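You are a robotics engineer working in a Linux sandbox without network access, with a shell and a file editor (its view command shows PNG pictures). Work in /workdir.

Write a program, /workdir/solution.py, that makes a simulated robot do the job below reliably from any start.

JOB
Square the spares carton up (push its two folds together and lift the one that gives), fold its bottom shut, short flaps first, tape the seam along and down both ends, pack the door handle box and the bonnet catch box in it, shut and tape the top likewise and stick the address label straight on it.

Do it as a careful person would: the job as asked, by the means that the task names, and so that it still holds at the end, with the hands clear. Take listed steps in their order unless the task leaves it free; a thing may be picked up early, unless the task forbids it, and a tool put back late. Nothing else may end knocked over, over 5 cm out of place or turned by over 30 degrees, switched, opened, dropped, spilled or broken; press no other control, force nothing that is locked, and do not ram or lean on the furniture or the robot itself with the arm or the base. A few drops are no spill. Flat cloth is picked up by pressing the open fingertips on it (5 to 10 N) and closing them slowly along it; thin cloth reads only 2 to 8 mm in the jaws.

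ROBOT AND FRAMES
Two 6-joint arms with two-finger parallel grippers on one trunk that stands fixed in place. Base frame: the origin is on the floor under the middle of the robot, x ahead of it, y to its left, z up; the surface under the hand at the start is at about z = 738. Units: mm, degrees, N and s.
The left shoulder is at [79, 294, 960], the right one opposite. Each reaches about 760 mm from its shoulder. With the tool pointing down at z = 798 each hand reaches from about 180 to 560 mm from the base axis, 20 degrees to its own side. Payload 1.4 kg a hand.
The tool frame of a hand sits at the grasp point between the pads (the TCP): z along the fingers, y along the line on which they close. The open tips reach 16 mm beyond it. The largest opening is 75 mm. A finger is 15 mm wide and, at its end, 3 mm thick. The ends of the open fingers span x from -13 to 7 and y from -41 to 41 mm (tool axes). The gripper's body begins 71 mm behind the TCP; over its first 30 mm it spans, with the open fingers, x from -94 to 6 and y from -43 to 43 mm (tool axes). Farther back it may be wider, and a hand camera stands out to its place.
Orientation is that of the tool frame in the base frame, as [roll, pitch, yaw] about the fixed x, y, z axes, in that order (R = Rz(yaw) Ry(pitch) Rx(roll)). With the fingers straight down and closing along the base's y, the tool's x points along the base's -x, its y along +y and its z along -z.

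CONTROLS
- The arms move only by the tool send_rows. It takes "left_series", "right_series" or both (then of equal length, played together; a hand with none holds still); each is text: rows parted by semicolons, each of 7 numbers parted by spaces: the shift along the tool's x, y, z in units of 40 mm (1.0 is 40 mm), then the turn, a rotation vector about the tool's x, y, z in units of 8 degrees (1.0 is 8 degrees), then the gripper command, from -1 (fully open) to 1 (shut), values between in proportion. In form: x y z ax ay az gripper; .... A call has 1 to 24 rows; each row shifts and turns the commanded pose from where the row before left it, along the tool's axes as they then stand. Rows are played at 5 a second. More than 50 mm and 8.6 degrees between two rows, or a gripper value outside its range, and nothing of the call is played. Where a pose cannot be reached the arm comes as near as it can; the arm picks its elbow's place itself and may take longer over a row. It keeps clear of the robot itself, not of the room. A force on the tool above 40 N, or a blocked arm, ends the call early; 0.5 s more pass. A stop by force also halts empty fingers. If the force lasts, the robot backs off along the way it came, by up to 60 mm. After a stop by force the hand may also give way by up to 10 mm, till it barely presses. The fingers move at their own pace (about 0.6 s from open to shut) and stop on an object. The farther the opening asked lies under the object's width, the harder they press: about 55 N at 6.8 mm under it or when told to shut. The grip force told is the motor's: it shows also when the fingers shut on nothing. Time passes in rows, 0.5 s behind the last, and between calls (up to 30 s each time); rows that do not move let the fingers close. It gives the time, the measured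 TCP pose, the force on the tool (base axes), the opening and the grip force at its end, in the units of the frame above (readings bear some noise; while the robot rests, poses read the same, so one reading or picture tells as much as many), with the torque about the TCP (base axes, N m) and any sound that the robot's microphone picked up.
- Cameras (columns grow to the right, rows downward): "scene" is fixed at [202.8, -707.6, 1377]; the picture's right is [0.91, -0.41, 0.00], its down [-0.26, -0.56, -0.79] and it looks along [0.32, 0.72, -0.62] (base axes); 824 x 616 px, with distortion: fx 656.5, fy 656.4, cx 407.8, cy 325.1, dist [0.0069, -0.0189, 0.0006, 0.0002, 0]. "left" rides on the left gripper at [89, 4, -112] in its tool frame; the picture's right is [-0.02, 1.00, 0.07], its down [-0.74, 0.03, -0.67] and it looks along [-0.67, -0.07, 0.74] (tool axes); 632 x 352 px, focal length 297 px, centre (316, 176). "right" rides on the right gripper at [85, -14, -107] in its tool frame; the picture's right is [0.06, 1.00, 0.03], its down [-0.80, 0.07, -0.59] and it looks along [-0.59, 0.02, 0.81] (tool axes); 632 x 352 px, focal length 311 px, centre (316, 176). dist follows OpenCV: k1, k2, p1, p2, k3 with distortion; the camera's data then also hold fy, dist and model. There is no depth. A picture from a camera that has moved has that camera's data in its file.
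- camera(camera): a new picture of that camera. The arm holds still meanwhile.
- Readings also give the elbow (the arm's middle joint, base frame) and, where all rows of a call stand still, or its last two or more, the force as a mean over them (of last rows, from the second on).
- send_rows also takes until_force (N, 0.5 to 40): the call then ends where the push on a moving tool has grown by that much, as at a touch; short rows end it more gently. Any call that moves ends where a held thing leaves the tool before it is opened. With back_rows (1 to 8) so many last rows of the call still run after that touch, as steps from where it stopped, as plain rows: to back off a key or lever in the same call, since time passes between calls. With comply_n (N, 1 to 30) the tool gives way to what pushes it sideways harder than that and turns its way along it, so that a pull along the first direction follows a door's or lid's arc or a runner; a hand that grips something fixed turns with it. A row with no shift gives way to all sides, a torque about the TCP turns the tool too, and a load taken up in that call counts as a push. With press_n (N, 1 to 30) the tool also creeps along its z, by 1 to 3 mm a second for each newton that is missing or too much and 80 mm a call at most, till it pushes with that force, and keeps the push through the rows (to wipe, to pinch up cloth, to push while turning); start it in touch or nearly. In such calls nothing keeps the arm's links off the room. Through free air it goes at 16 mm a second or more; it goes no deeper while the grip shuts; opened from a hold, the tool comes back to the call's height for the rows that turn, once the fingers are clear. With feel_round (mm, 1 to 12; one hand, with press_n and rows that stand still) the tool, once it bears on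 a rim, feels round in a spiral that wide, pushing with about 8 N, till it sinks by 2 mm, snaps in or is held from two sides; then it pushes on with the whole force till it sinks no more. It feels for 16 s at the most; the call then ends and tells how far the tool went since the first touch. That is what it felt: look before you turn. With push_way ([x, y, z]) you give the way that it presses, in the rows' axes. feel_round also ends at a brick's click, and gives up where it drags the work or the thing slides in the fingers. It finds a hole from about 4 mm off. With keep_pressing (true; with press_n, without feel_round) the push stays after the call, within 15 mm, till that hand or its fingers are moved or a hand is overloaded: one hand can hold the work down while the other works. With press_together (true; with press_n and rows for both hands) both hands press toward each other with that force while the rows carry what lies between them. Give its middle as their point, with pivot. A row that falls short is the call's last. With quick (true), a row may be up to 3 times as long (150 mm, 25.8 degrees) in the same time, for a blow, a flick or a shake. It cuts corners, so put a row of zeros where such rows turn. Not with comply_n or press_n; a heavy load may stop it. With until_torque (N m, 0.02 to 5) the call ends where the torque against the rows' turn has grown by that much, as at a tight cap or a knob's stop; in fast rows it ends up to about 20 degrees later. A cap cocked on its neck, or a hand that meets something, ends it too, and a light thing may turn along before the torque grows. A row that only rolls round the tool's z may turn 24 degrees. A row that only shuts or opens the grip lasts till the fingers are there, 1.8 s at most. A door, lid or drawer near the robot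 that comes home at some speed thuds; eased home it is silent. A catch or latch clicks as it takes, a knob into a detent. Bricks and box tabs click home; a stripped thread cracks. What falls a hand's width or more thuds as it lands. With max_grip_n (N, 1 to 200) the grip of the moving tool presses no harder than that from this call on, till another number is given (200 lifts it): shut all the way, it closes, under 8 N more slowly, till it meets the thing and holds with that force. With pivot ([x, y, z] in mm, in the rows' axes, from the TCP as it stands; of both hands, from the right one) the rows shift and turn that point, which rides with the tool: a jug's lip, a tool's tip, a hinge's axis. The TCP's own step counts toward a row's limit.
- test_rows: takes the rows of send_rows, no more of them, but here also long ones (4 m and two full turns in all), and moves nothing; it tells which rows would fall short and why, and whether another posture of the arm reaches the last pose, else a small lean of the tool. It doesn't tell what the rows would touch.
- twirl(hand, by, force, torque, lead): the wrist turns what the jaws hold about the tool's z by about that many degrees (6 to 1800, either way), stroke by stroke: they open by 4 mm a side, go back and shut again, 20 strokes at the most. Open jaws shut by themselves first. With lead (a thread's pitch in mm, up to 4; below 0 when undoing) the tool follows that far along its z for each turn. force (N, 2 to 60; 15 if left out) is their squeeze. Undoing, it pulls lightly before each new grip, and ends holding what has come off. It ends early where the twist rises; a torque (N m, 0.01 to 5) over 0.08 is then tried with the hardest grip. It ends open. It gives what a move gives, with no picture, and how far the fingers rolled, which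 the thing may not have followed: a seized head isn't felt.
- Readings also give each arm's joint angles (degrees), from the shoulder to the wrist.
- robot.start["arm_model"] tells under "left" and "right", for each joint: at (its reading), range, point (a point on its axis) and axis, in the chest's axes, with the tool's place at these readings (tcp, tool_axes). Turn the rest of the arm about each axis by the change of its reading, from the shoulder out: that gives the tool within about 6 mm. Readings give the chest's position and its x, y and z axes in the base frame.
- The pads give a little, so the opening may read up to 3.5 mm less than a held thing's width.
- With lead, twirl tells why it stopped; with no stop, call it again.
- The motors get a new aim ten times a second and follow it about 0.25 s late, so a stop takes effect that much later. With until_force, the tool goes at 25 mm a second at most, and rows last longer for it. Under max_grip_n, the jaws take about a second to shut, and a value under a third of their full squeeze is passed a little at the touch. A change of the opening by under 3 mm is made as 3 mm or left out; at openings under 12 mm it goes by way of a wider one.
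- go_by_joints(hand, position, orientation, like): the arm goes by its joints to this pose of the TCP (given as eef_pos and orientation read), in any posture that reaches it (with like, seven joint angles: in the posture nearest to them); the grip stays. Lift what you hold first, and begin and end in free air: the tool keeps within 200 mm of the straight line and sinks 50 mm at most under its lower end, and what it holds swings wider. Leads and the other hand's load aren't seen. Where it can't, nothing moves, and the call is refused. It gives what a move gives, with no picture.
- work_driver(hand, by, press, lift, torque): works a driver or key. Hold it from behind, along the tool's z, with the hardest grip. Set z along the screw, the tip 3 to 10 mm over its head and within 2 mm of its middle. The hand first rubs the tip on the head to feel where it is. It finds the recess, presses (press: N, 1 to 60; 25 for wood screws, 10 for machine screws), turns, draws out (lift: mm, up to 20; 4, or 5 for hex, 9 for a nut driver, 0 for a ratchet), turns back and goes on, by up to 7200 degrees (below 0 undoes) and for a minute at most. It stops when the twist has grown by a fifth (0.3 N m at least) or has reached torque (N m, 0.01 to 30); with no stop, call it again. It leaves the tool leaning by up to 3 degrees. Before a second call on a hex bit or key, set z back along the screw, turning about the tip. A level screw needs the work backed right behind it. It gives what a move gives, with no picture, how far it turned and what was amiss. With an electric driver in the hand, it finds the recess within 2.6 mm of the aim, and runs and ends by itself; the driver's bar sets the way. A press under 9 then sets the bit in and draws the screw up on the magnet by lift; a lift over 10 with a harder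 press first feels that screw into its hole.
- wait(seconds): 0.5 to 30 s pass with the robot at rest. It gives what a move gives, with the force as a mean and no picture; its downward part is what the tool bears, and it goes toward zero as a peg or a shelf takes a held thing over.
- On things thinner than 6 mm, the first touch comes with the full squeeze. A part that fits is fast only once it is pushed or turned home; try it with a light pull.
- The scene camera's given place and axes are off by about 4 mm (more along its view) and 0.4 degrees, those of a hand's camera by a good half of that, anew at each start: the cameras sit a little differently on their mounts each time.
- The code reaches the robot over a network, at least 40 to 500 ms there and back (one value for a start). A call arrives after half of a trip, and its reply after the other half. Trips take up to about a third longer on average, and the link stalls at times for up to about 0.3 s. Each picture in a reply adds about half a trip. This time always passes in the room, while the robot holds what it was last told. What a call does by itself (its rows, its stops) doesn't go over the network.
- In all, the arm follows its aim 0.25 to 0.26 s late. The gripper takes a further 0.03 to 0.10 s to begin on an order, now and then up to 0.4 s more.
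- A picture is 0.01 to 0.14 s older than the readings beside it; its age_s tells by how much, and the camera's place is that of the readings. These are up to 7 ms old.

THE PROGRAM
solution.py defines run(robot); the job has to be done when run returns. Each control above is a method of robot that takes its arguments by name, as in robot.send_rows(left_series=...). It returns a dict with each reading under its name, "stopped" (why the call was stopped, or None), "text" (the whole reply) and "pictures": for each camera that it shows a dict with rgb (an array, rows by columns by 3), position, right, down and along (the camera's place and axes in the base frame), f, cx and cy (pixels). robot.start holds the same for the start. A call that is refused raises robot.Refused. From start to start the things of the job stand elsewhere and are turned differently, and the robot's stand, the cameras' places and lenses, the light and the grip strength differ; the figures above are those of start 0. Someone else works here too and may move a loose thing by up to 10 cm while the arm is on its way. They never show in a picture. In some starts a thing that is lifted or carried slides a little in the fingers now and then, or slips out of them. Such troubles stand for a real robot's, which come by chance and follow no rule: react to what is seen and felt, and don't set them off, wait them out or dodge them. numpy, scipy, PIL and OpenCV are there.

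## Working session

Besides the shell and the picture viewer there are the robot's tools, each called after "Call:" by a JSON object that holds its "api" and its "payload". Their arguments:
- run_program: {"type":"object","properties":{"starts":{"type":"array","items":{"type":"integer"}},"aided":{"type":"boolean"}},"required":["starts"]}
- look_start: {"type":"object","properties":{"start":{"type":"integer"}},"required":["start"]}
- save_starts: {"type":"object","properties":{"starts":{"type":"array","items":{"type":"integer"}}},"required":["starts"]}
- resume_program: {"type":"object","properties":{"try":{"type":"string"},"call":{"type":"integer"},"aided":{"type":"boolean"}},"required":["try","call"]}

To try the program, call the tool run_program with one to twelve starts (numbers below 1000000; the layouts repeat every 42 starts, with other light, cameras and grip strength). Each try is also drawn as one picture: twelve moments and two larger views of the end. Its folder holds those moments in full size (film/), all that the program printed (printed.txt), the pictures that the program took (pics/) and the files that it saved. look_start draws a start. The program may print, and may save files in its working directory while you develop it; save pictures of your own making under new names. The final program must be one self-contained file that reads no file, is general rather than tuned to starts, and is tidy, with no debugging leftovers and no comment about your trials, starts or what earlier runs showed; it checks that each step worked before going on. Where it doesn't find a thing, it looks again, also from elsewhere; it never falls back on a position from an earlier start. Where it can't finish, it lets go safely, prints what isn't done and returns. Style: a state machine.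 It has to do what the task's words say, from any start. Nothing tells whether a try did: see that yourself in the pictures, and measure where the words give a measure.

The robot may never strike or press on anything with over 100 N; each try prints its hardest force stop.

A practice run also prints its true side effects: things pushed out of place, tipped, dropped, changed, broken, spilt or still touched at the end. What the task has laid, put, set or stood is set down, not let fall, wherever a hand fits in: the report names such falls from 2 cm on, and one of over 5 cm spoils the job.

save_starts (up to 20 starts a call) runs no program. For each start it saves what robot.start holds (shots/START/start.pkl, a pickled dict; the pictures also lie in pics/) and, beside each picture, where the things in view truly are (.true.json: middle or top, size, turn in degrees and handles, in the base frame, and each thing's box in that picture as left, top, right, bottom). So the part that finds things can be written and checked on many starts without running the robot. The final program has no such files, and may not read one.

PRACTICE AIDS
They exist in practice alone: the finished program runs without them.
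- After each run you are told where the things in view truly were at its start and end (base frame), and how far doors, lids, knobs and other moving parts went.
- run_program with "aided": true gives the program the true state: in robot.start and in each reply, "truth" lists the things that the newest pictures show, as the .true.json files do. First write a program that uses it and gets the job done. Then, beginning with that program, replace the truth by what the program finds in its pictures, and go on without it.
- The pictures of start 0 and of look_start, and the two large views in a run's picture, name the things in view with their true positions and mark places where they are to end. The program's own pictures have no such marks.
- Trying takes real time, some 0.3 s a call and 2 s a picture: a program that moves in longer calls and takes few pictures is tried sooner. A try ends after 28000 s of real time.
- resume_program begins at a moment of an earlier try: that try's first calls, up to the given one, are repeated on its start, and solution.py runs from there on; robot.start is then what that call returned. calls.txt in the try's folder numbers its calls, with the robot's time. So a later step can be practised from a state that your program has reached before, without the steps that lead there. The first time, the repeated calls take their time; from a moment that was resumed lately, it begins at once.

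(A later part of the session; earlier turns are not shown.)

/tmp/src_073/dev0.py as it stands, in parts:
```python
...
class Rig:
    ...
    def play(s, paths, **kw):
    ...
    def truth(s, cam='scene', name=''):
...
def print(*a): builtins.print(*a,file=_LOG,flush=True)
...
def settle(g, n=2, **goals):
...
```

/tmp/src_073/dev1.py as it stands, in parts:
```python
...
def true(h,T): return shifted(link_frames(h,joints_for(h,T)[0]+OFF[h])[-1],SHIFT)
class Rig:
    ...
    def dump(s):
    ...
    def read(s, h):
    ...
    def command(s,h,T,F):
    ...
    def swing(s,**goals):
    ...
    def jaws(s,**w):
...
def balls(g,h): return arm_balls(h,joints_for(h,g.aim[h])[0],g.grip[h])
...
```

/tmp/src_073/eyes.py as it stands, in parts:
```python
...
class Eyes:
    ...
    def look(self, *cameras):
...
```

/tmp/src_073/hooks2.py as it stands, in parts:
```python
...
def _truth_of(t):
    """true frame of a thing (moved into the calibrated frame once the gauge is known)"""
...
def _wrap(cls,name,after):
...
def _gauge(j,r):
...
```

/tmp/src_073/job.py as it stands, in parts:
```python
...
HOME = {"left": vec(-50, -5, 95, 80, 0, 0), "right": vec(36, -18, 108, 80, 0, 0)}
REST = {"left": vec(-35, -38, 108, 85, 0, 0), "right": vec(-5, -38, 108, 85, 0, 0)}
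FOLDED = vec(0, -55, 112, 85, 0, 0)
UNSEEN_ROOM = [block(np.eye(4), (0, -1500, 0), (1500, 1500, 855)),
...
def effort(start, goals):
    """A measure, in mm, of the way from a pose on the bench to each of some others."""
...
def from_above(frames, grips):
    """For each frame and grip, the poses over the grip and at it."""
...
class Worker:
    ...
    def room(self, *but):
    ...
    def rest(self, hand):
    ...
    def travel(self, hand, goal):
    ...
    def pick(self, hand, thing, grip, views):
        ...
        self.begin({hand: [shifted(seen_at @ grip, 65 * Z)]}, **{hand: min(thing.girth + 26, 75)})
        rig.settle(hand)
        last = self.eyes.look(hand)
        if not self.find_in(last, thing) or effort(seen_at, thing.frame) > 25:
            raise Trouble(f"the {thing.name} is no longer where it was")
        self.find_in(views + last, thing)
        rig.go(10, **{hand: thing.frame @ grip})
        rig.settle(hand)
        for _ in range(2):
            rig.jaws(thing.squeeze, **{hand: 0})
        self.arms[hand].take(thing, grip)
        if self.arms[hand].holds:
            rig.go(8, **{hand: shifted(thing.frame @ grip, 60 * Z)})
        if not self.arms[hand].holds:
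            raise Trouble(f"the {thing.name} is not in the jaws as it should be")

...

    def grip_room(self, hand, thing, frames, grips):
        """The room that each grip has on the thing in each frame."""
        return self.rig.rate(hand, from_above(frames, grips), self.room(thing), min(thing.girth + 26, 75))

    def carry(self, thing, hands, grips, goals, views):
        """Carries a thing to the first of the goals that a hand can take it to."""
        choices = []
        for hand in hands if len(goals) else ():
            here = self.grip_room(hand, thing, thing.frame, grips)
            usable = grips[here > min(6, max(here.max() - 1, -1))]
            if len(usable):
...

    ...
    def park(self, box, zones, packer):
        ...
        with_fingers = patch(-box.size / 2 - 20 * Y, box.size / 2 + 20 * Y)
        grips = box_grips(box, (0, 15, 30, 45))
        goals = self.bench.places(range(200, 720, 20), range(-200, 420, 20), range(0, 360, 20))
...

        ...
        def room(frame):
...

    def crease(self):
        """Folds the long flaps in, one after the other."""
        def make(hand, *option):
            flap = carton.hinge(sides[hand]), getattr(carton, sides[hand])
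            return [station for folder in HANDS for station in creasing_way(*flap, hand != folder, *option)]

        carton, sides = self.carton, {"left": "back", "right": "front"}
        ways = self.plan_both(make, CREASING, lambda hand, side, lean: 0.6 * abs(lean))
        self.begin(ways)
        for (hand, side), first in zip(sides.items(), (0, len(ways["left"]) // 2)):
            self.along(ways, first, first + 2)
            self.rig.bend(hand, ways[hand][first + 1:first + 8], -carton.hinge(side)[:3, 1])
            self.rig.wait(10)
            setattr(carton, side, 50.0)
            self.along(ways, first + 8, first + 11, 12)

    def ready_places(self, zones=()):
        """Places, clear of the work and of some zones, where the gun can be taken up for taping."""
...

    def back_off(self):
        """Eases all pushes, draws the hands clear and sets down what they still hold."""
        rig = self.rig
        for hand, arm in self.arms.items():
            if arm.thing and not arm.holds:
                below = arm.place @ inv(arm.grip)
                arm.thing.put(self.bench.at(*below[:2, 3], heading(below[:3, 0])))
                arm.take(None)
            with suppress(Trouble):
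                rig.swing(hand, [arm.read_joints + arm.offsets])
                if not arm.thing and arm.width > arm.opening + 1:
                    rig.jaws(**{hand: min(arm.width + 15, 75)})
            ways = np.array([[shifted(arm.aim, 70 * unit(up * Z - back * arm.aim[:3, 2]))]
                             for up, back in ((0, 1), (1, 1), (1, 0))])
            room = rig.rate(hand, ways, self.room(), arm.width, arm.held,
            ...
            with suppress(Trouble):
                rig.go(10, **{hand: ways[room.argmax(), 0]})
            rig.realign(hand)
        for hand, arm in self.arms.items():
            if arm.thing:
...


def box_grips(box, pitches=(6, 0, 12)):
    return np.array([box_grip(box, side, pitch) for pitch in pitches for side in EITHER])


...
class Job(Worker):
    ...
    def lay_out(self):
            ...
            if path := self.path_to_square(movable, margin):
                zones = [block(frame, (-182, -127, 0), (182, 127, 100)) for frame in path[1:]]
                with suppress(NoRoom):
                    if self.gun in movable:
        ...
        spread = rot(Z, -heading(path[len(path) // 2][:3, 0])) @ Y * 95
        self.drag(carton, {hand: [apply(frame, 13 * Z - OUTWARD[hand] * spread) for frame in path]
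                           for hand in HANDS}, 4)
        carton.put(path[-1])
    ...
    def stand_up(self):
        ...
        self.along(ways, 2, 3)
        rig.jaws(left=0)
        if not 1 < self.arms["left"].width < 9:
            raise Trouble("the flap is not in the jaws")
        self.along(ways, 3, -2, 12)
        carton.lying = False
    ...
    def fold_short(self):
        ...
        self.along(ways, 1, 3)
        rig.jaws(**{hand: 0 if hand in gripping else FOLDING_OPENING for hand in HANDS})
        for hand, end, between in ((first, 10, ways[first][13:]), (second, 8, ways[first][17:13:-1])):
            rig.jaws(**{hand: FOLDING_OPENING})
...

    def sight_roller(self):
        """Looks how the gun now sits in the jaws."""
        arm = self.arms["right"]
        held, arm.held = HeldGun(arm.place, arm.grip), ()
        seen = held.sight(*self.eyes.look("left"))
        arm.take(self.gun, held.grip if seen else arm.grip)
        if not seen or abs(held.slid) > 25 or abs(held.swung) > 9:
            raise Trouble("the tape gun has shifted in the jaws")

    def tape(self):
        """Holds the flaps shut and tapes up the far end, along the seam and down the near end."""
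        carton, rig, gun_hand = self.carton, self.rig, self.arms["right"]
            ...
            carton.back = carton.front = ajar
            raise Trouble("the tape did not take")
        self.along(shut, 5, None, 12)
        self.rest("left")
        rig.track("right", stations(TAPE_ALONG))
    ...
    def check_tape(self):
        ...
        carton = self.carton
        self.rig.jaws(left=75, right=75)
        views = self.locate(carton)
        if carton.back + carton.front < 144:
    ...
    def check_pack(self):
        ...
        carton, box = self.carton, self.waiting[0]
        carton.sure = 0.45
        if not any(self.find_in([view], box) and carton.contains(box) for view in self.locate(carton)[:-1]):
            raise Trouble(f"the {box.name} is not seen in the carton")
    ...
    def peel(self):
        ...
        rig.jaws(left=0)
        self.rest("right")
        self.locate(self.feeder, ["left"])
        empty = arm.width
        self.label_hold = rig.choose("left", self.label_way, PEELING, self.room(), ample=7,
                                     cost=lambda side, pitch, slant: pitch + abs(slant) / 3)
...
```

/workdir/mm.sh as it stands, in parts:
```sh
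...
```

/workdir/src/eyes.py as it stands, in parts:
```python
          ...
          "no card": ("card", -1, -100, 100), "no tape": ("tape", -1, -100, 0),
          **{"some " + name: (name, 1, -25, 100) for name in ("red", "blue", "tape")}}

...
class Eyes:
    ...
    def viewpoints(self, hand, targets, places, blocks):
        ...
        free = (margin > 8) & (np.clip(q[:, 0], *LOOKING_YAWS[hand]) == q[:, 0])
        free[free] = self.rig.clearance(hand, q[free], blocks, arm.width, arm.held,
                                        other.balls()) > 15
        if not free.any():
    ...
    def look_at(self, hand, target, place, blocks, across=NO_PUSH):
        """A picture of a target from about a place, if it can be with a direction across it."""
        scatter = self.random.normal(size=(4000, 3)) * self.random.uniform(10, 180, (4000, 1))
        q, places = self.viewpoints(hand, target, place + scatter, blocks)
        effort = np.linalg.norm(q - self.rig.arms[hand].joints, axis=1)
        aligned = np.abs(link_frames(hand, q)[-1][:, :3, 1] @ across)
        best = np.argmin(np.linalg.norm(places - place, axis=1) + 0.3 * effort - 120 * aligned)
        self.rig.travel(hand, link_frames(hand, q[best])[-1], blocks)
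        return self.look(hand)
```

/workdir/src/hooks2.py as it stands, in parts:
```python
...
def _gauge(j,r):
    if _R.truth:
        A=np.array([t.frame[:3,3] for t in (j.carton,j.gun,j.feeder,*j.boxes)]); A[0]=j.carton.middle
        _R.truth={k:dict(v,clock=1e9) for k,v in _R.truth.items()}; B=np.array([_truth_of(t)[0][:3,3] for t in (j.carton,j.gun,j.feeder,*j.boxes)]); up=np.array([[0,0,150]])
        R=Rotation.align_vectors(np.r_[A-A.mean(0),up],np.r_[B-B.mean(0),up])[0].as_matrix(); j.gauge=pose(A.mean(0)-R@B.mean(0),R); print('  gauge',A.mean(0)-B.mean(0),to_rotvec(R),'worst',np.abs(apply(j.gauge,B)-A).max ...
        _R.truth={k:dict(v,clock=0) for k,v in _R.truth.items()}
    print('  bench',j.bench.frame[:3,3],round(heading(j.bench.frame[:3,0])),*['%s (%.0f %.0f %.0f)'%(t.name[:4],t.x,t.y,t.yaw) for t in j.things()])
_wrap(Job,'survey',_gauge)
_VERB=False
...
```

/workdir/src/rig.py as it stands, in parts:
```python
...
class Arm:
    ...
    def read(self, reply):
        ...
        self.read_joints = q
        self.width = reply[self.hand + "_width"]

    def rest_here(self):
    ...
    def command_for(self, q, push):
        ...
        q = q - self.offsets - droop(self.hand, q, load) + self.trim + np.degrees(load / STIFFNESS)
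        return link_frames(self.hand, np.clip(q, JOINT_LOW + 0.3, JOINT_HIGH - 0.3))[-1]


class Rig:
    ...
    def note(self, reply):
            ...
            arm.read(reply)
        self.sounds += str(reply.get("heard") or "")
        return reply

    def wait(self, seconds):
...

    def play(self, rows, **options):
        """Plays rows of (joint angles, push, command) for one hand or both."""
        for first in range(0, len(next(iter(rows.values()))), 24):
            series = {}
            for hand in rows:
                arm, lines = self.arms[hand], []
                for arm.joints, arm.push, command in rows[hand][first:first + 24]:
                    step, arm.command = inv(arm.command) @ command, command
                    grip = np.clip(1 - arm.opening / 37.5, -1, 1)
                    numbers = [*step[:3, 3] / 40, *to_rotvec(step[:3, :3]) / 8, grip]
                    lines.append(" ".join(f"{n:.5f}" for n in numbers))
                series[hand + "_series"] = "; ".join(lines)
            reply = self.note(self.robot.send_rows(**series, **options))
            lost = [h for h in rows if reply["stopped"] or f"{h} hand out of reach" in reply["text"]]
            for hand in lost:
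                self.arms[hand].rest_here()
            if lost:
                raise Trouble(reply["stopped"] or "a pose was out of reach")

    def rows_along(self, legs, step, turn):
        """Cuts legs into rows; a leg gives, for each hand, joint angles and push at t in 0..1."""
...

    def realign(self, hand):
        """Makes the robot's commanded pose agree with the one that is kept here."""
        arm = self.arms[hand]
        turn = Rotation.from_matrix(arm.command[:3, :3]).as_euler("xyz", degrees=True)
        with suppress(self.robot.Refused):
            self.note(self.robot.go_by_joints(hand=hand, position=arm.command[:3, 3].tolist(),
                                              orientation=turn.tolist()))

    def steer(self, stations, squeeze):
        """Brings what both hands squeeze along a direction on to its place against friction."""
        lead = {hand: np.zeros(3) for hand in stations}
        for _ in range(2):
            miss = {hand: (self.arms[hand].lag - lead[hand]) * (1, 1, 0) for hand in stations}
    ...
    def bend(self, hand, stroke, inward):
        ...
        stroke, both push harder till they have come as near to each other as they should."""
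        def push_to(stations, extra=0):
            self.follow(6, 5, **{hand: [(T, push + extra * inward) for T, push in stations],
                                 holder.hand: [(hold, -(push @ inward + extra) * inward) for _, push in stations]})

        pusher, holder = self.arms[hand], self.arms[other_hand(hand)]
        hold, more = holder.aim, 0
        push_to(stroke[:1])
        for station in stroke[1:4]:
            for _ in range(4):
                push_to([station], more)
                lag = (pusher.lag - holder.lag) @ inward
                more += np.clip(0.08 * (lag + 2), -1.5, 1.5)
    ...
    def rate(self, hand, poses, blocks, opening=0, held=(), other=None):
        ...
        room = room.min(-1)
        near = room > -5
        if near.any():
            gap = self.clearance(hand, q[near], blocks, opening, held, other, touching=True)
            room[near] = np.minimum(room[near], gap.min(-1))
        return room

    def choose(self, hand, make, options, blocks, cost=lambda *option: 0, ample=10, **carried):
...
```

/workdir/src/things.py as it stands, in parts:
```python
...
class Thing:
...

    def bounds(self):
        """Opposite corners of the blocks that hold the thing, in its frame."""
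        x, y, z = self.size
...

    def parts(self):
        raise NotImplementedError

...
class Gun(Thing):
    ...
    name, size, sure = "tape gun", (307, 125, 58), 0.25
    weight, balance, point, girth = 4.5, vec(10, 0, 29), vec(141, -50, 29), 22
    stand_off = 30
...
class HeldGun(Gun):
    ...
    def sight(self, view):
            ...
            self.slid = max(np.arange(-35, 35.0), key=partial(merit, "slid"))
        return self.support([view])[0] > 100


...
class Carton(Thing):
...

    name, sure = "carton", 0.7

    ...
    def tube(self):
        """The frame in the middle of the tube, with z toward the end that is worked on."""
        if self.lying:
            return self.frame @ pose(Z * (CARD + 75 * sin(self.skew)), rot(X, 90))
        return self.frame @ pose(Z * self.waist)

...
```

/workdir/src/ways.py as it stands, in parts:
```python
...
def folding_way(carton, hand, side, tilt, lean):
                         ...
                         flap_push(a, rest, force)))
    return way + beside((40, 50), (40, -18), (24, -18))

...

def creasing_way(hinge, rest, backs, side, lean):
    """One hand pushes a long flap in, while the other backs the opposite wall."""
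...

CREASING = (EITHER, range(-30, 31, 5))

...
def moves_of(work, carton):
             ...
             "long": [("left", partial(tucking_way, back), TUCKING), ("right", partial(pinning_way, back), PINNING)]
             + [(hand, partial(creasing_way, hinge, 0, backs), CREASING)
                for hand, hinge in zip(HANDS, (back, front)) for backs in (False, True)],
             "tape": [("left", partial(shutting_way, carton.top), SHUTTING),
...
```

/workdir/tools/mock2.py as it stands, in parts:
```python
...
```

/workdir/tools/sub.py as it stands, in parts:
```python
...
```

```bash
cd /workdir && cat > /tmp/t.py <<'EOF'
exec(open('/workdir/tools/snap.py').read())
J=job('073_start7$')
import cv2
fs=sorted(glob.glob('runs/073_start7/pics/*.png')); print(len(fs), fs[:4], fs[20:27])
ims=[cv2.imread(f) for f in [fs[2]]+fs[21:26]]
grid(ims)
EOF
python3 /tmp/t.py; ls shots/7/pics; python3 -c "
import json,glob
for f in glob.glob('/workdir/shots/7/pics/*.true.json'):
    d=json.load(open(f)); d=d if isinstance(d,list) else d.get('things',d)
    print(f,[t['name'] for t in d if 'carton' not in t['name']])"
```

```text
50 ['runs/073_start7/pics/000_left.png', 'runs/073_start7/pics/000_right.png', 'runs/073_start7/pics/000_scene.png', 'runs/073_start7/pics/005_left.png'] ['runs/073_start7/pics/060_right.png', 'runs/073_start7/pics/063_right.png', 'runs/073_start7/pics/067_right.png', 'runs/073_start7/pics/070_right.png', 'runs/073_start7/pics/074_right.png', 'runs/073_start7/pics/077_right.png', 'runs/073_start7/pics/081_right.png']
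000_left.json
000_left.png
000_left.true.json
000_right.json
000_right.png
000_right.true.json
000_scene.json
000_scene.png
000_scene.true.json
/workdir/shots/7/pics/000_scene.true.json ['door handle box', 'bonnet catch box', 'address label']
/workdir/shots/7/pics/000_right.true.json ['door handle box', 'bonnet catch box', 'address label']
/workdir/shots/7/pics/000_left.true.json ['door handle box', 'bonnet catch box', 'address label']
```

View /workdir/v/a.png

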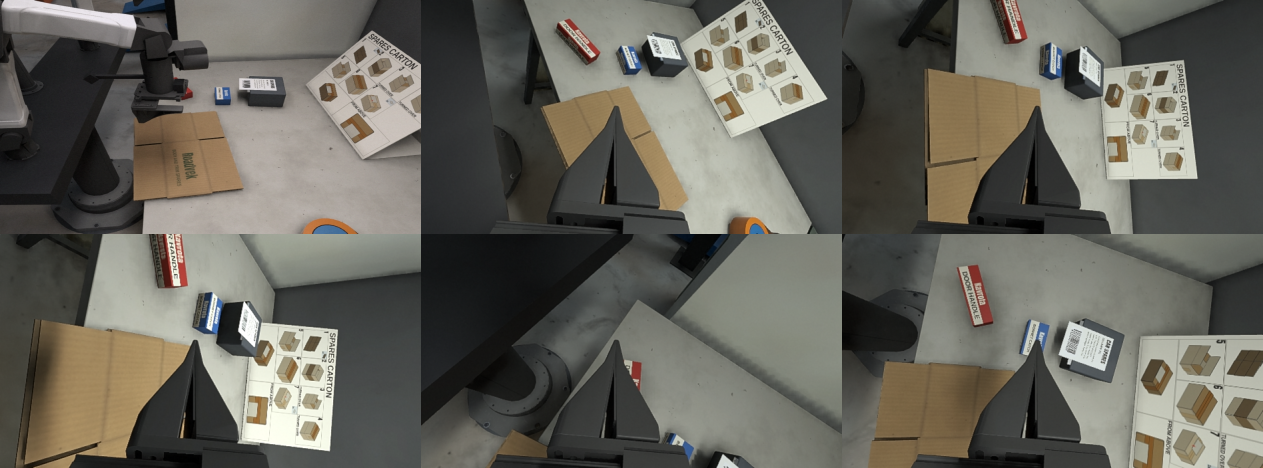

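```bash
cd /workdir && cat > /tmp/t.py <<'EOF'
exec(open('/workdir/tools/snap.py').read())
J=job('073_start7$')
L,V=developed('073_start7$',None) if False else developed('073_start7$',list(range(1,48)))
r=sorted([(J.gun.support([v])[0],k,J.gun.likeness([v])) for k,v in V.items()])[::-1][:6]
print(r)
grid([draw(V[k],[J.gun]) for _,k,_ in r])
EOF
python3 /tmp/t.py
```

```text
[(np.float64(4255.68), 30, np.float64(0.8502857142857143)), (np.float64(4156.52), 25, np.float64(0.8170866915667389)), (np.float64(3783.19), 35, np.float64(0.839589436307146)), (np.float64(3730.39), 47, np.float64(0.8435979194934419)), (np.float64(3678.48), 33, np.float64(0.8687954652810581)), (np.float64(3010.77), 36, np.float64(0.7896066089693154))]
```

View /workdir/v/a.png

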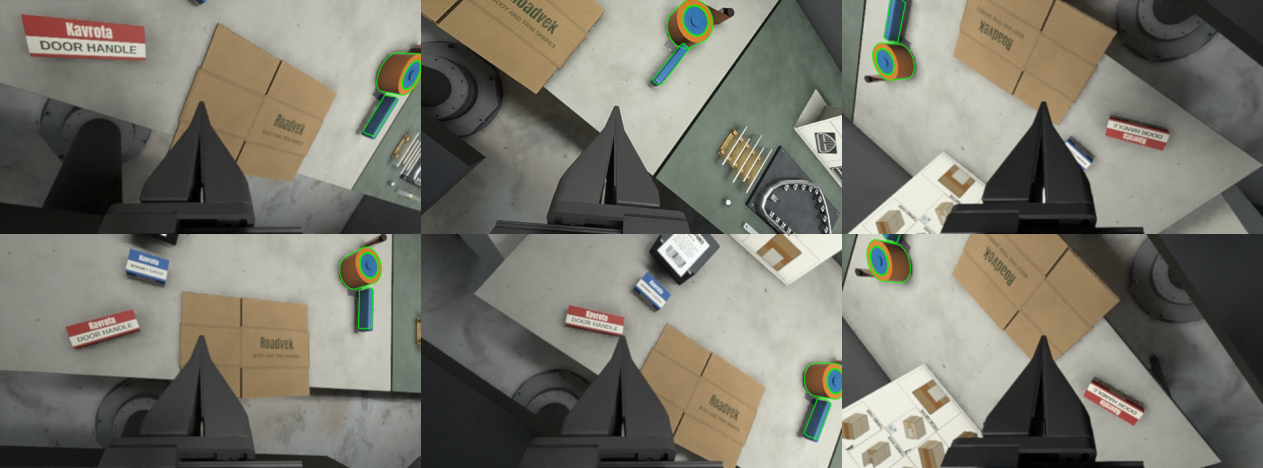

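```bash
cd /workdir && cat > /tmp/e.py <<'EOF'
exec(open('/workdir/tools/sub.py').read())
# 1 dev hook
between('hooks2','        A=np.array([t.frame[:3,3] for t in (j.carton,j.gun','        R=Rotation.align_vectors','''        TH=[j.carton,j.feeder,*j.boxes]+[j.gun]*('blue tape gun' in _R.truth)
        A=np.array([t.frame[:3,3] for t in TH]); A[0]=j.carton.middle
        _R.truth={k:dict(v,clock=1e9) for k,v in _R.truth.items()}; B=np.array([_truth_of(t)[0][:3,3] for t in TH]); up=np.array([[0,0,150]])
''')
sub('hooks2',"_wrap(Job,'survey',_gauge)","""def _gauge2(j,r):
    try: _gauge(j,r)
    except Exception as e: print('  no gauge',repr(e))
_wrap(Job,'survey',_gauge2)""")
# 2 chunks
sub('rig','''        near = room > -5
        if near.any():
            gap = self.clearance(hand, q[near], blocks, opening, held, other, touching=True)
            room[near] = np.minimum(room[near], gap.min(-1))
''','''        near = room > -5
        if near.any():
            gaps = [self.clearance(hand, some, blocks, opening, held, other, touching=True).min(-1)
                    for some in np.array_split(q[near], 1 + near.sum() // 500)]
            room[near] = np.minimum(room[near], np.concatenate(gaps))
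''')
# 3 play
between('rig','    def play(self, rows','    def rows_along','''    def play(self, rows, **options):
        """Plays rows of (joint angles, push, command) for one hand or both."""
        for first in range(0, len(next(iter(rows.values()))), 24):
            call = {self.arms[hand]: rows[hand][first:first + 24] for hand in rows}
            reply = self.robot.send_rows(**options, **{
                arm.hand + "_series": arm.series([row[2] for row in call[arm]]) for arm in call})
            for arm in call:
                arm.joints, arm.push, arm.command = call[arm][-1]
            self.note(reply)
            if reply["stopped"]:
                for arm in call:
                    arm.rest_here()
                raise Trouble(reply["stopped"])
            for hand in rows:
                if f"{hand} hand out of reach" in reply["text"]:
                    self.realign(hand)

''')
between('rig','    def realign(self','    def steer','''    def realign(self, hand):
        """Makes the robot's commanded pose agree with the one that is kept here."""
        arm = self.arms[hand]
        for arm.command in (arm.command, arm.reading):
            turn = Rotation.from_matrix(arm.command[:3, :3]).as_euler("xyz", degrees=True)
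            with suppress(self.robot.Refused):
                return self.note(self.robot.go_by_joints(
                    hand=hand, position=arm.command[:3, 3].tolist(), orientation=turn.tolist(),
                    like=arm.posture))
        raise Trouble(f"the {hand} hand is at the end of its reach")

''')
sub('rig','''        self.width = reply[self.hand + "_width"]
''','''        self.width, self.posture = reply[self.hand + "_width"], list(reply[self.hand + "_joint angles"])
''')
sub('rig','''        return link_frames(self.hand, np.clip(q, JOINT_LOW + 0.3, JOINT_HIGH - 0.3))[-1]
''','''        return link_frames(self.hand, np.clip(q, JOINT_LOW + 2, JOINT_HIGH - 2))[-1]

    def series(self, commands):
        """The text of the rows that lead from the present command through some others."""
        grip, lines = np.clip(1 - self.opening / 37.5, -1, 1), []
        for a, b in itertools.pairwise([self.command, *commands]):
            step = inv(a) @ b
            numbers = [*step[:3, 3] / 40, *to_rotvec(step[:3, :3]) / 8, grip]
            lines.append(" ".join(f"{n:.5f}" for n in numbers))
        return "; ".join(lines)
''')
sub('rig','''        self.sounds += str(reply.get("heard") or "")
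        return reply
''','''        self.sounds += str(reply.get("heard") or "")
''')
sub('job','''REST = {"left": vec(-35, -38, 108, 85, 0, 0), "right": vec(-5, -38, 108, 85, 0, 0)}
FOLDED = vec(0, -55, 112, 85, 0, 0)''','''REST = {"left": vec(-35, -38, 108, 80, 0, 0), "right": vec(-5, -38, 108, 80, 0, 0)}
FOLDED = vec(0, -55, 112, 82, 0, 0)''')
sub('job','''        rig.settle(hand)
        rig.go(5, **{hand: (at, -Z * thing.weight)})''','''        rig.settle(hand)
        arm.point = apply(inv(arm.grip), thing.balance)
        rig.go(5, **{hand: (at, -Z * thing.weight)})''')
# 4 back_off
between('job','''        rig = self.rig
        for hand, arm in self.arms.items():
            if arm.thing and not arm.holds:''','''            ways = np.array([[shifted(arm.aim, 70''','''        rig = self.rig
        for hand, arm in reversed(self.arms.items()):
            if arm.thing and not arm.holds:
                below = arm.place @ inv(arm.grip)
                arm.thing.put(self.bench.at(*below[:2, 3], heading(below[:3, 0])))
                arm.take(None)
            with suppress(Trouble):
                rig.swing(hand, [arm.read_joints + arm.offsets])
                if not arm.thing and arm.width > arm.opening + 1:
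                    rig.jaws(**{hand: min(arm.width + 15, 75)})
        for hand, arm in self.arms.items():
''')
sub('job','''                rig.go(10, **{hand: ways[room.argmax(), 0]})
            rig.realign(hand)
''','''                rig.go(10, **{hand: ways[room.argmax(), 0]})
                rig.realign(hand)
''')
# 5 taping
sub('things','weight, balance, point, girth = 4.5, vec(10, 0, 29), vec(141, -50, 29), 22','weight, balance, point, girth = 4.5, vec(10, 0, 29), vec(129, -50, 29), 22')
between('job','    def sight_roller','    def tape(self)','''    def sight_roller(self):
        """Looks how the gun now sits in the jaws."""
        arm = self.arms["right"]
        held, arm.held = HeldGun(arm.place, arm.grip), ()
        firm = held.sight(*self.eyes.look("left")) and -20 < held.slid < 32 and abs(held.swung) < 9
        held.slid = 0
        arm.take(self.gun, held.grip)
        if not firm:
            raise Trouble("the tape gun has shifted in the jaws")

''')
sub('things','''        return self.support([view])[0] > 100
''','''        seen = self.support([view])[0] > 100
        self.swung *= seen
        return seen
''')
sub('job','''            raise Trouble("the tape did not take")
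''','''            raise Trouble("the tape did not take")
        gun_hand.take(self.gun, pose((gun_hand.lag[2] - 2) * X) @ gun_hand.grip)
''')
# 6 fold_short
sub('ways','return way + beside((40, 50), (40, -18), (24, -18))','return way + beside((-5, 88), (40, 80), (40, -18), (24, -18))')
sub('job','''        rig.jaws(**{hand: 0 if hand in gripping else FOLDING_OPENING for hand in HANDS})
''','''        for hand in reversed(gripping):
            rig.jaws(**{hand: 0})
''')
sub('job','ways[first][17:13:-1]','ways[first][18:13:-1]')
# 7 crease
between('ways','def creasing_way','CREASING =','''def creasing_way(hinge, rest, second, side, lean):
    """A hand pushes a long flap in and holds it down. The second one first backs its wall."""
    fold = [((0, 30, 55),)] + [(rot(X, a) @ (0, 7, 55), flap_push(a, rest, 10 if a == 90 else 6.5))
                               for a in (0, 20, 35, 50, 62, 75, 90)]
    backing = [((0, out, -15),) for out in (30, *[7] * 7, 30)]
    path = backing + fold if second else fold + [(fold[-1][0], -13 * Z)] * len(backing)
    path += [((0, -50, 30),), ((0, -30, 55),), ((0, 30, 55),)]
    return [touch(hinge, stance(side, 35, lean), *station) for station in path]


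''')
between('job','    def crease(self)','    def ready_places','''    def crease(self):
        """Folds the long flaps in: first the far one, which then keeps the short flaps down."""
        def make(hand, *option):
            return creasing_way(carton.hinge(sides[hand]), getattr(carton, sides[hand]), hand == "right", *option)

        carton, sides = self.carton, {"left": "back", "right": "front"}
        ways = self.plan_both(make, CREASING, lambda hand, side, lean: 0.6 * abs(lean))
        self.begin(ways)
        for hand, ready in (("left", 1), ("right", 10)):
            self.along(ways, max(ready - 2, 0), ready + 1)
            self.rig.bend(hand, ways[hand][ready:ready + 7], -carton.hinge(sides[hand])[:3, 1])
        self.rig.wait(12)
        carton.back = carton.front = 50.0
        self.along(ways, -3, None, 12)

''')
sub('ways','''             + [(hand, partial(creasing_way, hinge, 0, backs), CREASING)
                for hand, hinge in zip(HANDS, (back, front)) for backs in (False, True)],''','''             + [(hand, partial(creasing_way, hinge, 0, hinge is front), CREASING)
                for hand, hinge in zip(HANDS, (back, front))],''')
between('rig','        def push_to(stations, extra=0):','        for station in stroke[1:4]:','''        def push_to(stations, extra=0):
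            stations = [(T, push + extra * inward) for T, push in stations]
            self.follow(6, 5, **{hand: stations, holder.hand: [
                (hold, down - (push @ inward) * inward) for _, push in stations]})

        pusher, holder = self.arms[hand], self.arms[other_hand(hand)]
        hold, down, more = holder.aim, holder.push * Z, 0
        slack = holder.lag * down.any()
        push_to(stroke[:1])
''')
sub('rig','lag = (pusher.lag - holder.lag) @ inward','lag = (pusher.lag - holder.lag + slack) @ inward')
# 8 perception
sub('eyes','for name in ("red", "blue", "tape")}}','for name in ("red", "blue", "tape", "card")}}')
between('things','''    def parts(self):
        return [(slab((-153, -27, 18)''','    def bounds(self):\n        return [((-154','''    def parts(self, roll="some card"):
        return [(slab((-153, -27, 18), (-33, -7, 42)), "bluish"), (drum(26, 7, 54, 5, 53), roll),
                (drum(26, 7, 38, 54, 54), "any"), (drum(26, 7, 36, 54, 54), "bluish")]

    def sketch(self):
        return self.parts("card")

''')
sub('eyes','''        free[free] = self.rig.clearance(hand, q[free], blocks, arm.width, arm.held,
                                        other.balls()) > 15''','''        free[free] = self.rig.clearance(hand, q[free], blocks, 75, arm.held, other.balls()) > 15''')
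sub('eyes','''        self.rig.travel(hand, link_frames(hand, q[best])[-1], blocks)
''','''        self.rig.travel(hand, link_frames(hand, q[best])[-1], blocks)
        if arm.opening < 75 and not arm.busy:
            self.rig.jaws(**{hand: 75})
''')
sub('eyes','''        scatter = self.random.normal(size=(4000, 3))''','''        arm = self.rig.arms[hand]
        scatter = self.random.normal(size=(4000, 3))''')
sub('eyes','effort = np.linalg.norm(q - self.rig.arms[hand].joints, axis=1)','effort = np.linalg.norm(q - arm.joints, axis=1)')
sub('job','''        rig.jaws(left=0)
        self.rest("right")
        self.locate(self.feeder, ["left"])
''','''        self.rest("right")
        self.locate(self.feeder, ["left"])
        rig.jaws(left=0)
''')
sub('job','''        self.rig.jaws(left=75, right=75)
        views = self.locate(carton)''','''        views = self.locate(carton)''')
sub('things','''            for _ in range(2):
                self.read_flaps(views)
                self.refine(views, x=5, y=5, yaw=3, skew=4)
        if self.lying and not 20 <= self.skew < 150:
            self.skew = 2.0
            self.set_flaps(0.0, self.lower)
''','''            for _ in range(2):
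                if not self.lying:
                    self.read_flaps(views)
                self.refine(views, x=5, y=5, yaw=3, skew=4)
        if self.lying and not 20 <= self.skew < 150:
            self.skew = 2.0
''')
sub('things','''        if self.lying:
            self.open_to(max(''','''        if self.lying:
            self.set_flaps(0.0, self.lower)
            self.open_to(max(''')
sub('things','name, sure = "carton", 0.7','name, sure = "carton", 0.45')
sub('job','''        carton.sure = 0.45
''','')
sub('job','''        if not self.find_in(last, thing) or effort(seen_at, thing.frame) > 25:
            raise Trouble(f"the {thing.name} is no longer where it was")
        self.find_in(views + last, thing)
''','''        if not self.find_in(last, thing) or effort(seen_at, thing.frame) > 45:
            raise Trouble(f"the {thing.name} is no longer where it was")
        if effort(seen_at, thing.frame) < 25:
            self.find_in(views + last, thing)
''')
# 9 parking
sub('job','''for frame in path[1:]]
                with suppress(NoRoom):''','''for frame in path]
                with suppress(NoRoom):''')
between('job','    def grip_room','    def carry','''    def grip_room(self, hand, thing, frames, grips):
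        """The room that each grip has on the thing in each frame."""
        opening = min(thing.girth + 26, 75)
        pads = [(-3, side * (opening / 2 + 2), -4, 3) for side in EITHER]
        return self.rig.rate(hand, from_above(frames, grips), self.room(thing), opening, pads)

''')
sub('job','usable = grips[here > min(6, max(here.max() - 1, -1))]','usable = grips[here > min(6, max(here.max() - 1, -3))]')
sub('job','grips = box_grips(box, (0, 15, 30, 45))','grips = box_grips(box, (0, 8, 15, 22, 30, 45), (0, 18, -18))')
between('job','def box_grips','\n\n# ----','''def box_grips(box, pitches=(6, 0, 12), places=(0,)):
    return np.array([pose(along * X) @ box_grip(box, side, pitch)
                     for along in places for pitch in pitches for side in EITHER])
''')
EOF
python3 /tmp/e.py && grep -n "locate_either_way\|sure" src/job.py | head -20; sed -n 1,200p runs/073_start36/out.txt | grep -n "stand_up" -A8 | head -30
```

```text
40:    """A measure, in mm, of the way from a pose on the bench to each of some others."""
162:    def locate_either_way(self):
441:            if thing.likeness(thing.clearest(views, 3)) < thing.sure:
560:        self.locate_either_way()
719:        views = self.locate_either_way()
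891:        self.locate_either_way()
15:5 stand_up t452 cpu48
16-  see carton #64 (378 -90 -83) err [8 2 0] -0.5 skew 93/88 rblf -3/-0 -3/-5 3/1 66/0 0.33 NOT FOUND
17-  see carton #64 (378 -90 -83) err [  8   2 -49] -0.5 skew 93/88 rblf -3/-0 -3/-5 3/1 66/0 0.15 NOT FOUND
18-  see carton #67 (378 -90 -83) err [8 2 0] -0.5 skew 93/88 rblf -3/-0 -3/-5 3/1 66/0 0.32 NOT FOUND
19-  see carton #70 (378 -90 -83) err [8 2 0] -0.5 skew 93/88 rblf -3/-0 -3/-5 3/1 66/0 0.45 NOT FOUND
20-  see carton #73 (374 -88 -83) err [3 3 0] -0.5 skew 90/88 rblf 0/-0 -3/-5 0/1 0/0 0.81
21-6 fold_short t561 cpu88
22-  see carton #76 (372 -92 -85) err [3 3 0] -1.0 skew 87/88 rblf 93/88 -3/-5 90/89 0/0 0.71
23-7 fold_long t656 cpu98
--
68:15 stand_up t1266 cpu179
69-  see carton #112 (371 -96 -83) err [2 3 2] -0.3 skew 92/93 rblf 6/0 0/-4 3/1 0/1 0.88
70-  see carton #112 (416 -88 -84) err [47 12 25] -0.7 skew 93/93 rblf -6/0 -12/-4 3/1 -9/1 0.87
71-16 pack t1312 cpu190
72-  see door h #113 (399 82 160) err [1 2 0] -0.6  0.36
73-  see door h #114 (397 83 160) err [-1  3  0] -0.7  0.40
74-  see door h #114 (397 83 160) err [0 3 0] -0.6  0.39
75-17 check_pack t1363 cpu192
76-  see carton #117 (373 -105 -83) err [ 4 -4  2] -0.1 skew 93/93 rblf 6/-1 0/-4 -3/2 -3/1 0.70
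```

```bash
cd /workdir && cat > /tmp/t.py <<'EOF'
exec(open('/workdir/tools/snap.py').read())
J=job('073_start36$',6)
L,V=developed('073_start36$',[62,63,64,65,66,67])
for ks in ([62,63,64],[65,66,67]):
    c=copy.copy(J.carton); vs=[V[k] for k in ks]
    print(J.find_in(vs,c), c.x,c.y,c.yaw,c.skew,[getattr(c,s) for s in SIDES],[round(c.likeness([v]),2) for v in vs])
grid([draw(v,[c]) for v in V.values()])
EOF
python3 /tmp/t.py
```

```text
True 373.2445030705665 -88.98764664346699 -83.02603775770578 88.51285595995301 [np.float64(0.0), np.float64(-3.0), np.float64(0.0), np.float64(0.0)] [np.float64(0.62), np.float64(0.58), np.float64(0.8)]
True 372.90241837328267 -88.88665845666686 -83.27974730300835 88.09122211965521 [np.float64(0.0), np.float64(-3.0), np.float64(0.0), np.float64(0.0)] [np.float64(0.57), np.float64(0.59), np.float64(0.77)]
```

View /workdir/v/a.png

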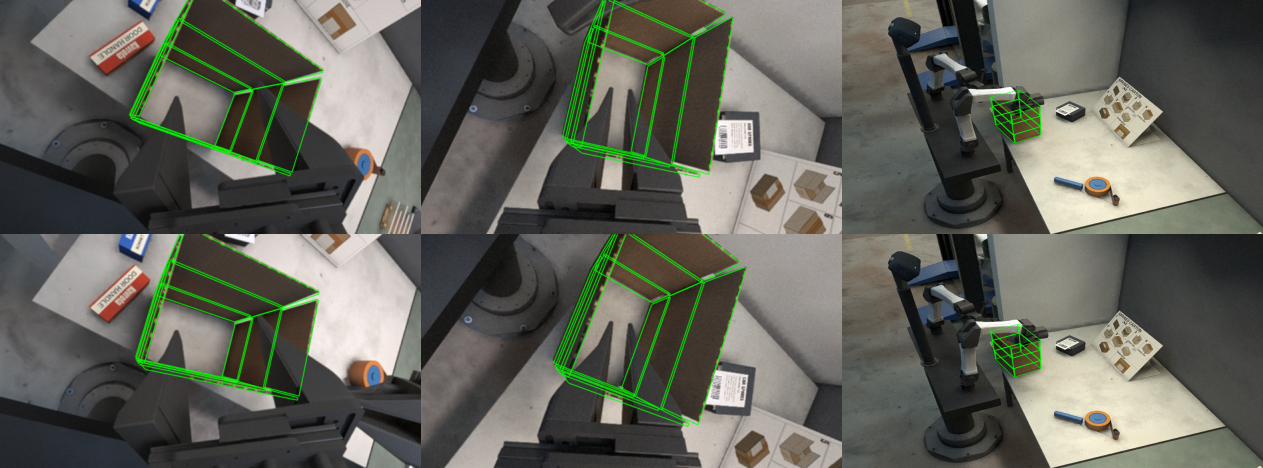

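```bash
cd /workdir && cat tools/mock.py; ls v/survey*.pkl | tr '\n' ' '
```

```text
"""python3 tools/mock.py STARTS [v] [s=STOP] : plans the whole job with perfect perception and an ideal robot"""
import sys,traceback
exec(open('/workdir/tools/layouts.py').read())
for _n in ('ways','job'): exec(compile(open('/workdir/src/%s.py'%_n).read(),'/workdir/src/%s.py'%_n,'exec'))
class Mock:
    Refused=KeyError
    def __init__(s,k): s.start=pickle.load(open(f'/workdir/shots/{k}/start.pkl','rb')); s.t=0; s.calls=0; s.pics=0
    def reply(s):
        r=dict(stopped=None,text='',heard='rip snap'); s.calls+=1
        for h,a in s.job.arms.items():
            q=a.joints; T=shifted(link_frames(h,q-droop(h,q,a.load(q,a.push)))[-1],0.5*a.push); r[h+'_eef_pos']=T[:3,3]; r[h+'_orientation']=Rotation.from_matrix(T[:3,:3]).as_euler('xyz',degrees=True)
            w=a.opening; j=s.job; r[h+'_force']=np.zeros(3)
            for t in (j.gun,*j.boxes):
                if j.leaflet and (a.thing is t or (t in j.things() and gaps_to_blocks((a.aim[:3,3],0),t.blocks())<0)): w=max(w,t.girth-1)
            if w==0 and j.leaflet and gaps_to_blocks((a.aim[:3,3],0),j.carton.blocks())<25: w=3
            r[h+'_width']=w
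        return r
    def send_rows(s,**k): s.t+=0.7+0.2*max(v.count(';')+1 for n,v in k.items() if 'series' in n); return s.reply()
    def wait(s,seconds): s.t+=seconds+.2; return s.reply()
def _look(self,*c): self.rig.wait(.5); self.rig.robot.pics+=len(c); return list(c)
Eyes.look=_look; Worker.find_in=lambda *a,**k:True
if os.path.exists('/workdir/tools/mock2.py'): exec(open('/workdir/tools/mock2.py').read())
def make(k):
    m=Mock(k%42); j=m.job=Job(m); j.come_home(); f='/workdir/v/survey%d.pkl'%(k%42)
    if os.path.exists(f):
        S=pickle.load(open(f,'rb')); j.leaflet=object.__new__(Leaflet); j.bench=object.__new__(Bench)
        for t,v in zip((j.carton,j.gun,j.feeder,j.leaflet,j.bench,*j.boxes),(S['carton'],S['gun'],S['feeder'],S['leaflet'],S['bench'],*S['boxes'])): vars(t).update({a:b for a,b in v.items() if a[:2]!='__'})
    else:
        A=layout(k%42); j.bench=A['bench']; j.carton=A['carton']; j.boxes=[A['door'],A['bonnet']]; j.feeder=A.get('feeder') or Feeder(); j.gun=A.get('gun') or Gun(); j.leaflet=A.get('leaflet') or object.__new__(Leaflet)
        for n,t,p in (('feeder',j.feeder,(360,-150,0,-100)),('gun',j.gun,(260,-910,0,-10)),('leaflet',j.leaflet,(560,-500,0,-92))):
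            if n not in A: t.put(j.bench.frame@level(*p))
    if k>=42:
        R=np.random.default_rng(k); G=pose((400,-100,0))@level(*R.uniform(-12,12,2),R.uniform(-8,8),R.uniform(-2,2))@pose((-400,100,0))
        for t in j.things(): t.put(G@t.frame)
        j.bench.frame=G@j.bench.frame; j.bench.plane=j.bench.plane+Z*G[2,3]
    j.gun_place=j.gun.frame; j.waiting=list(j.boxes)
    return m,j
def keep_surveys():
    for d in sorted(glob.glob('/workdir/runs/*/log.pkl')):
        if int(d.split('/')[-2][:3])<49: continue
        f='/workdir/v/survey%d.pkl'%(int(d.split('start')[1].split('/')[0].split('_')[0])%42)
        if not os.path.exists(f):
            S=pickle.load(open(d,'rb'))['snaps']
            if len(S)>2 and S[0][0]=='come_home' and S[2][0]=='lay_out': pickle.dump(S[2][2],open(f,'wb'))
if __name__=='__main__' and len(sys.argv)>1:
    keep_surveys(); A=dict((a+'=').split('=')[:2] for a in sys.argv[2:])
    if 'v' in A:
        _c=Rig.choose
        def ch(self,h,mk,o,b,cost=None,**k):
            r=_c(self,h,mk,o,b,*([cost] if cost else []),**k); print('   choose',h,r if np.ndim(r[0])==0 else '',self.rate(h,np.array([poses_of(mk(*r))]),b,**k)); return r
        Rig.choose=ch
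    for k in eval('['+sys.argv[1]+']'):
        m,j=make(k); state='lay_out'; t0=time.time(); seq=[]
        try:
            while state and hasattr(j,state) and state!=A.get('s') and len(seq)<40:
                if 'v' in A: print(state,round(m.t))
                seq.append(state); state=j.step(state)
            print(k,'ok',state,'t%.0f calls %d pics %d cpu %.0f'%(m.t,m.calls,m.pics,time.time()-t0),'lay_outs',seq.count('lay_out'))
        except Exception as e:
            exec(open('/workdir/tools/plan.py').read()); cv2.imwrite('/tmp/fail%d.png'%k,cv2.putText(plan_view(j,S=.3),str(k),(5,20),0,.7,(0,0,0))); m.job=None; j.rig.robot=None; pickle.dump(j,open('/tmp/fail%d.pkl'%k,'wb'))
            print(k,'FAIL',state,len(seq),repr(e)[:70],' '.join('%s:%d'%(f.name,f.lineno) for f in traceback.extract_tb(e.__traceback__)[2:6]))
v/survey0.pkl v/survey1.pkl v/survey10.pkl v/survey12.pkl v/survey13.pkl v/survey15.pkl v/survey22.pkl v/survey24.pkl v/survey3.pkl v/survey33.pkl v/survey5.pkl v/survey6.pkl 
```

```bash
cd /workdir && cat > /tmp/e.py <<'EOF'
exec(open('/workdir/tools/sub.py').read())
sub('/workdir/tools/mock.py',"r[h+'_width']=w","r[h+'_width']=w; r[h+'_joint angles']=[0]*7")
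import pickle
L=pickle.load(open('/workdir/runs/073_start7/log.pkl','rb')); pickle.dump(L['end'],open('/workdir/v/survey7.pkl','wb'))
EOF
python3 /tmp/e.py; cat tools/mock2.py; sh mm.sh 0,7,38,24 4,10,21,36
```

```text
HeldGun.sight=lambda *a:True
Worker.locate_either_way=lambda s:s.locate(s.carton)
Carton.tape_contrast=lambda s,v:[vec(1 if len(v)>3 else np.nan),vec(1),vec(1 if len(v)>4 else np.nan)]
Label.fit=lambda *a:0; Label.likeness=lambda *a:1
_rep=Mock.reply
def _r2(s):
    r=_rep(s); a=s.job.arms['left']
    if r['left_width']==0 and abs(a.aim[2,1])>.7 and np.linalg.norm(a.aim[:3,3]-s.job.feeder.middle)<230: r['left_width']=.3
    return r
Mock.reply=_r2
def _ct(s): s.carton.set_flaps(0.0,90); s.locate(s.carton); return 'pack'
Job.check_turn=_ct
0 FAIL square 2 Trouble('the fold did not give') square:532
7 FAIL fold_long 5 NoRoom('the right hand cannot reach that pose') fold_long:595 slide:314 steer:261 go:214
38 FAIL tape 10 Trouble('the right hand has strayed from its way') tape:664 track:238
24 FAIL square 4 Trouble('the fold did not give') square:532
4 FAIL square 4 Trouble('the fold did not give') square:532
10 FAIL square 5 Trouble('the fold did not give') square:532
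21 FAIL square 3 Trouble('the fold did not give') square:532
36 FAIL tape 9 Trouble('the right hand has strayed from its way') tape:664 track:238
```

```bash
cd /workdir && cat >> tools/mock2.py <<'EOF'
_note=Rig.note
def _n2(s,r): s.robot.calls-=1; _note(s,s.robot.reply())
Rig.note=_n2
EOF
sh mm.sh 0,7,38,24 4,10,21,36
```

```text
0 ok None t1267 calls 612 pics 92 cpu 54 lay_outs 1
7 ok None t1314 calls 636 pics 94 cpu 53 lay_outs 1
38 ok None t1369 calls 674 pics 106 cpu 57 lay_outs 3
24 ok None t1459 calls 717 pics 111 cpu 87 lay_outs 3
4 ok None t1438 calls 709 pics 112 cpu 89 lay_outs 3
10 ok None t1314 calls 650 pics 108 cpu 157 lay_outs 4
21 ok None t1396 calls 685 pics 105 cpu 65 lay_outs 2
36 ok None t1434 calls 688 pics 105 cpu 80 lay_outs 2
```

```bash
cd /workdir && python3 mk.py v m=1 s=make_way r='073_start38':23
```

```text
resume 073_start38 fold_long 1356.2 call ['671', '1356.2', 's', 'wait']
```

Call:
{"api": "resume_program", "payload": {"try": "073_start38", "call": 671, "aided": true}}

```text
start 38: the program ran to its end; ended at 1755 s after 185 calls; force stops 0; side effects: none; picture: runs/074_start38/film.png
truly, at the start (base frame, mm): spares carton middle [351.0, -170.0, 732.0], turned -3.0 degrees; door handle box middle [375.0, 302.0, 748.0], turned -5.0 degrees; spares carton inside top [348.0, -215.0, 809.0], turned -3.0 degrees; bonnet catch box middle [298.0, 134.0, 749.0], turned -161.0 degrees; address label middle [508.0, 198.0, 806.0], turned -99.0 degrees; spares carton left wall middle [321.0, -168.0, 739.0], turned to 2.0 degrees (shut 90.0, open 0.0); spares carton left top flap middle [326.0, -83.0, 739.0], turned to 0.0 degrees (shut 90.0, open 0.0); spares carton front top flap middle [356.0,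 -81.0, 732.0], turned to 0.0 degrees (shut 90.0, open 0.0); spares carton left bottom flap middle [316.0, -253.0, 739.0], turned to 0.0 degrees (shut 90.0, open 0.0); spares carton front bottom flap middle [346.0, -259.0, 732.0], turned to 0.0 degrees (shut 90.0, open 0.0); label feeder middle [534.0, 194.0, 768.0], turned -99.0 degrees; spares carton back top flap middle [506.0, -90.0, 742.0], turned to 0.0 degrees (shut 90.0, open 0.0); spares carton back wall middle [501.0, -179.0, 742.0], turned to 178.0 degrees (shut 90.0, open 0.0); spares carton back bottom flap middle [495.0, -268.0, 742.0], turned to 0.0 degrees (shut 90.0, open 0.0)
truly, at the end (base frame, mm): spares carton middle [473.0, -39.0, 783.0], turned -44.0 degrees; address label middle [508.0, 198.0, 806.0], turned -99.0 degrees; spares carton right wall middle [498.0, -171.0, 783.0], turned to 87.5 degrees (shut 90.0, open 0.0); spares carton right top flap middle [470.0, -145.0, 830.0], turned to 90.0 degrees (shut 90.0, open 0.0); spares carton left wall middle [345.0, -21.0, 783.0], turned to 87.5 degrees (shut 90.0, open 0.0); spares carton left top flap middle [374.0, -47.0, 830.0], turned to 90.0 degrees (shut 90.0, open 0.0); spares carton back top flap middle [397.0, -126.0, 834.0], turned to 90.3 degrees (shut 90.0, open 0.0); spares carton back wall middle [370.0, -153.0, 783.0], turned to 92.5 degrees (shut 90.0, open 0.0); spares carton front top flap middle [447.0, -66.0, 834.0], turned to 90.2 degrees (shut 90.0, open 0.0); leaflet middle [722.0, -133.0, 863.0], turned -91.0 degrees; label feeder middle [534.0, 194.0, 768.0], turned -99.0 degrees
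truly, parts that move: spares carton left wall turns from 90 (shut) to 0 (open) degrees: 2 at the start, 2 to 135 on the way, 87.5 at the end; spares carton left top flap turns from 90 (shut) to 0 (open) degrees: 0 at the start, -15.2 to 149.7 on the way, 90 at the end; spares carton front top flap turns from 90 (shut) to 0 (open) degrees: 0 at the start, -1.3 to 90.3 on the way, 90.2 at the end; spares carton left bottom flap turns from 90 (shut) to 0 (open) degrees: 0 at the start, -11.1 to 149.5 on the way, 89.7 at the end; spares carton front bottom flap turns from 90 (shut) to 0 (open) degrees: 0 at the start, -16 to 90.3 on the way, 90 at the end; spares carton back top flap turns from 90 (shut) to 0 (open) degrees: 0 at the start, -10.3 to 90.3 on the way, 90.3 at the end; spares carton back wall turns from 90 (shut) to 0 (open) degrees: 178 at the start, 45 to 178 on the way, 92.5 at the end; spares carton back bottom flap turns from 90 (shut) to 0 (open) degrees: 0 at the start, -19.7 to 90.3 on the way, 90 at the end
```

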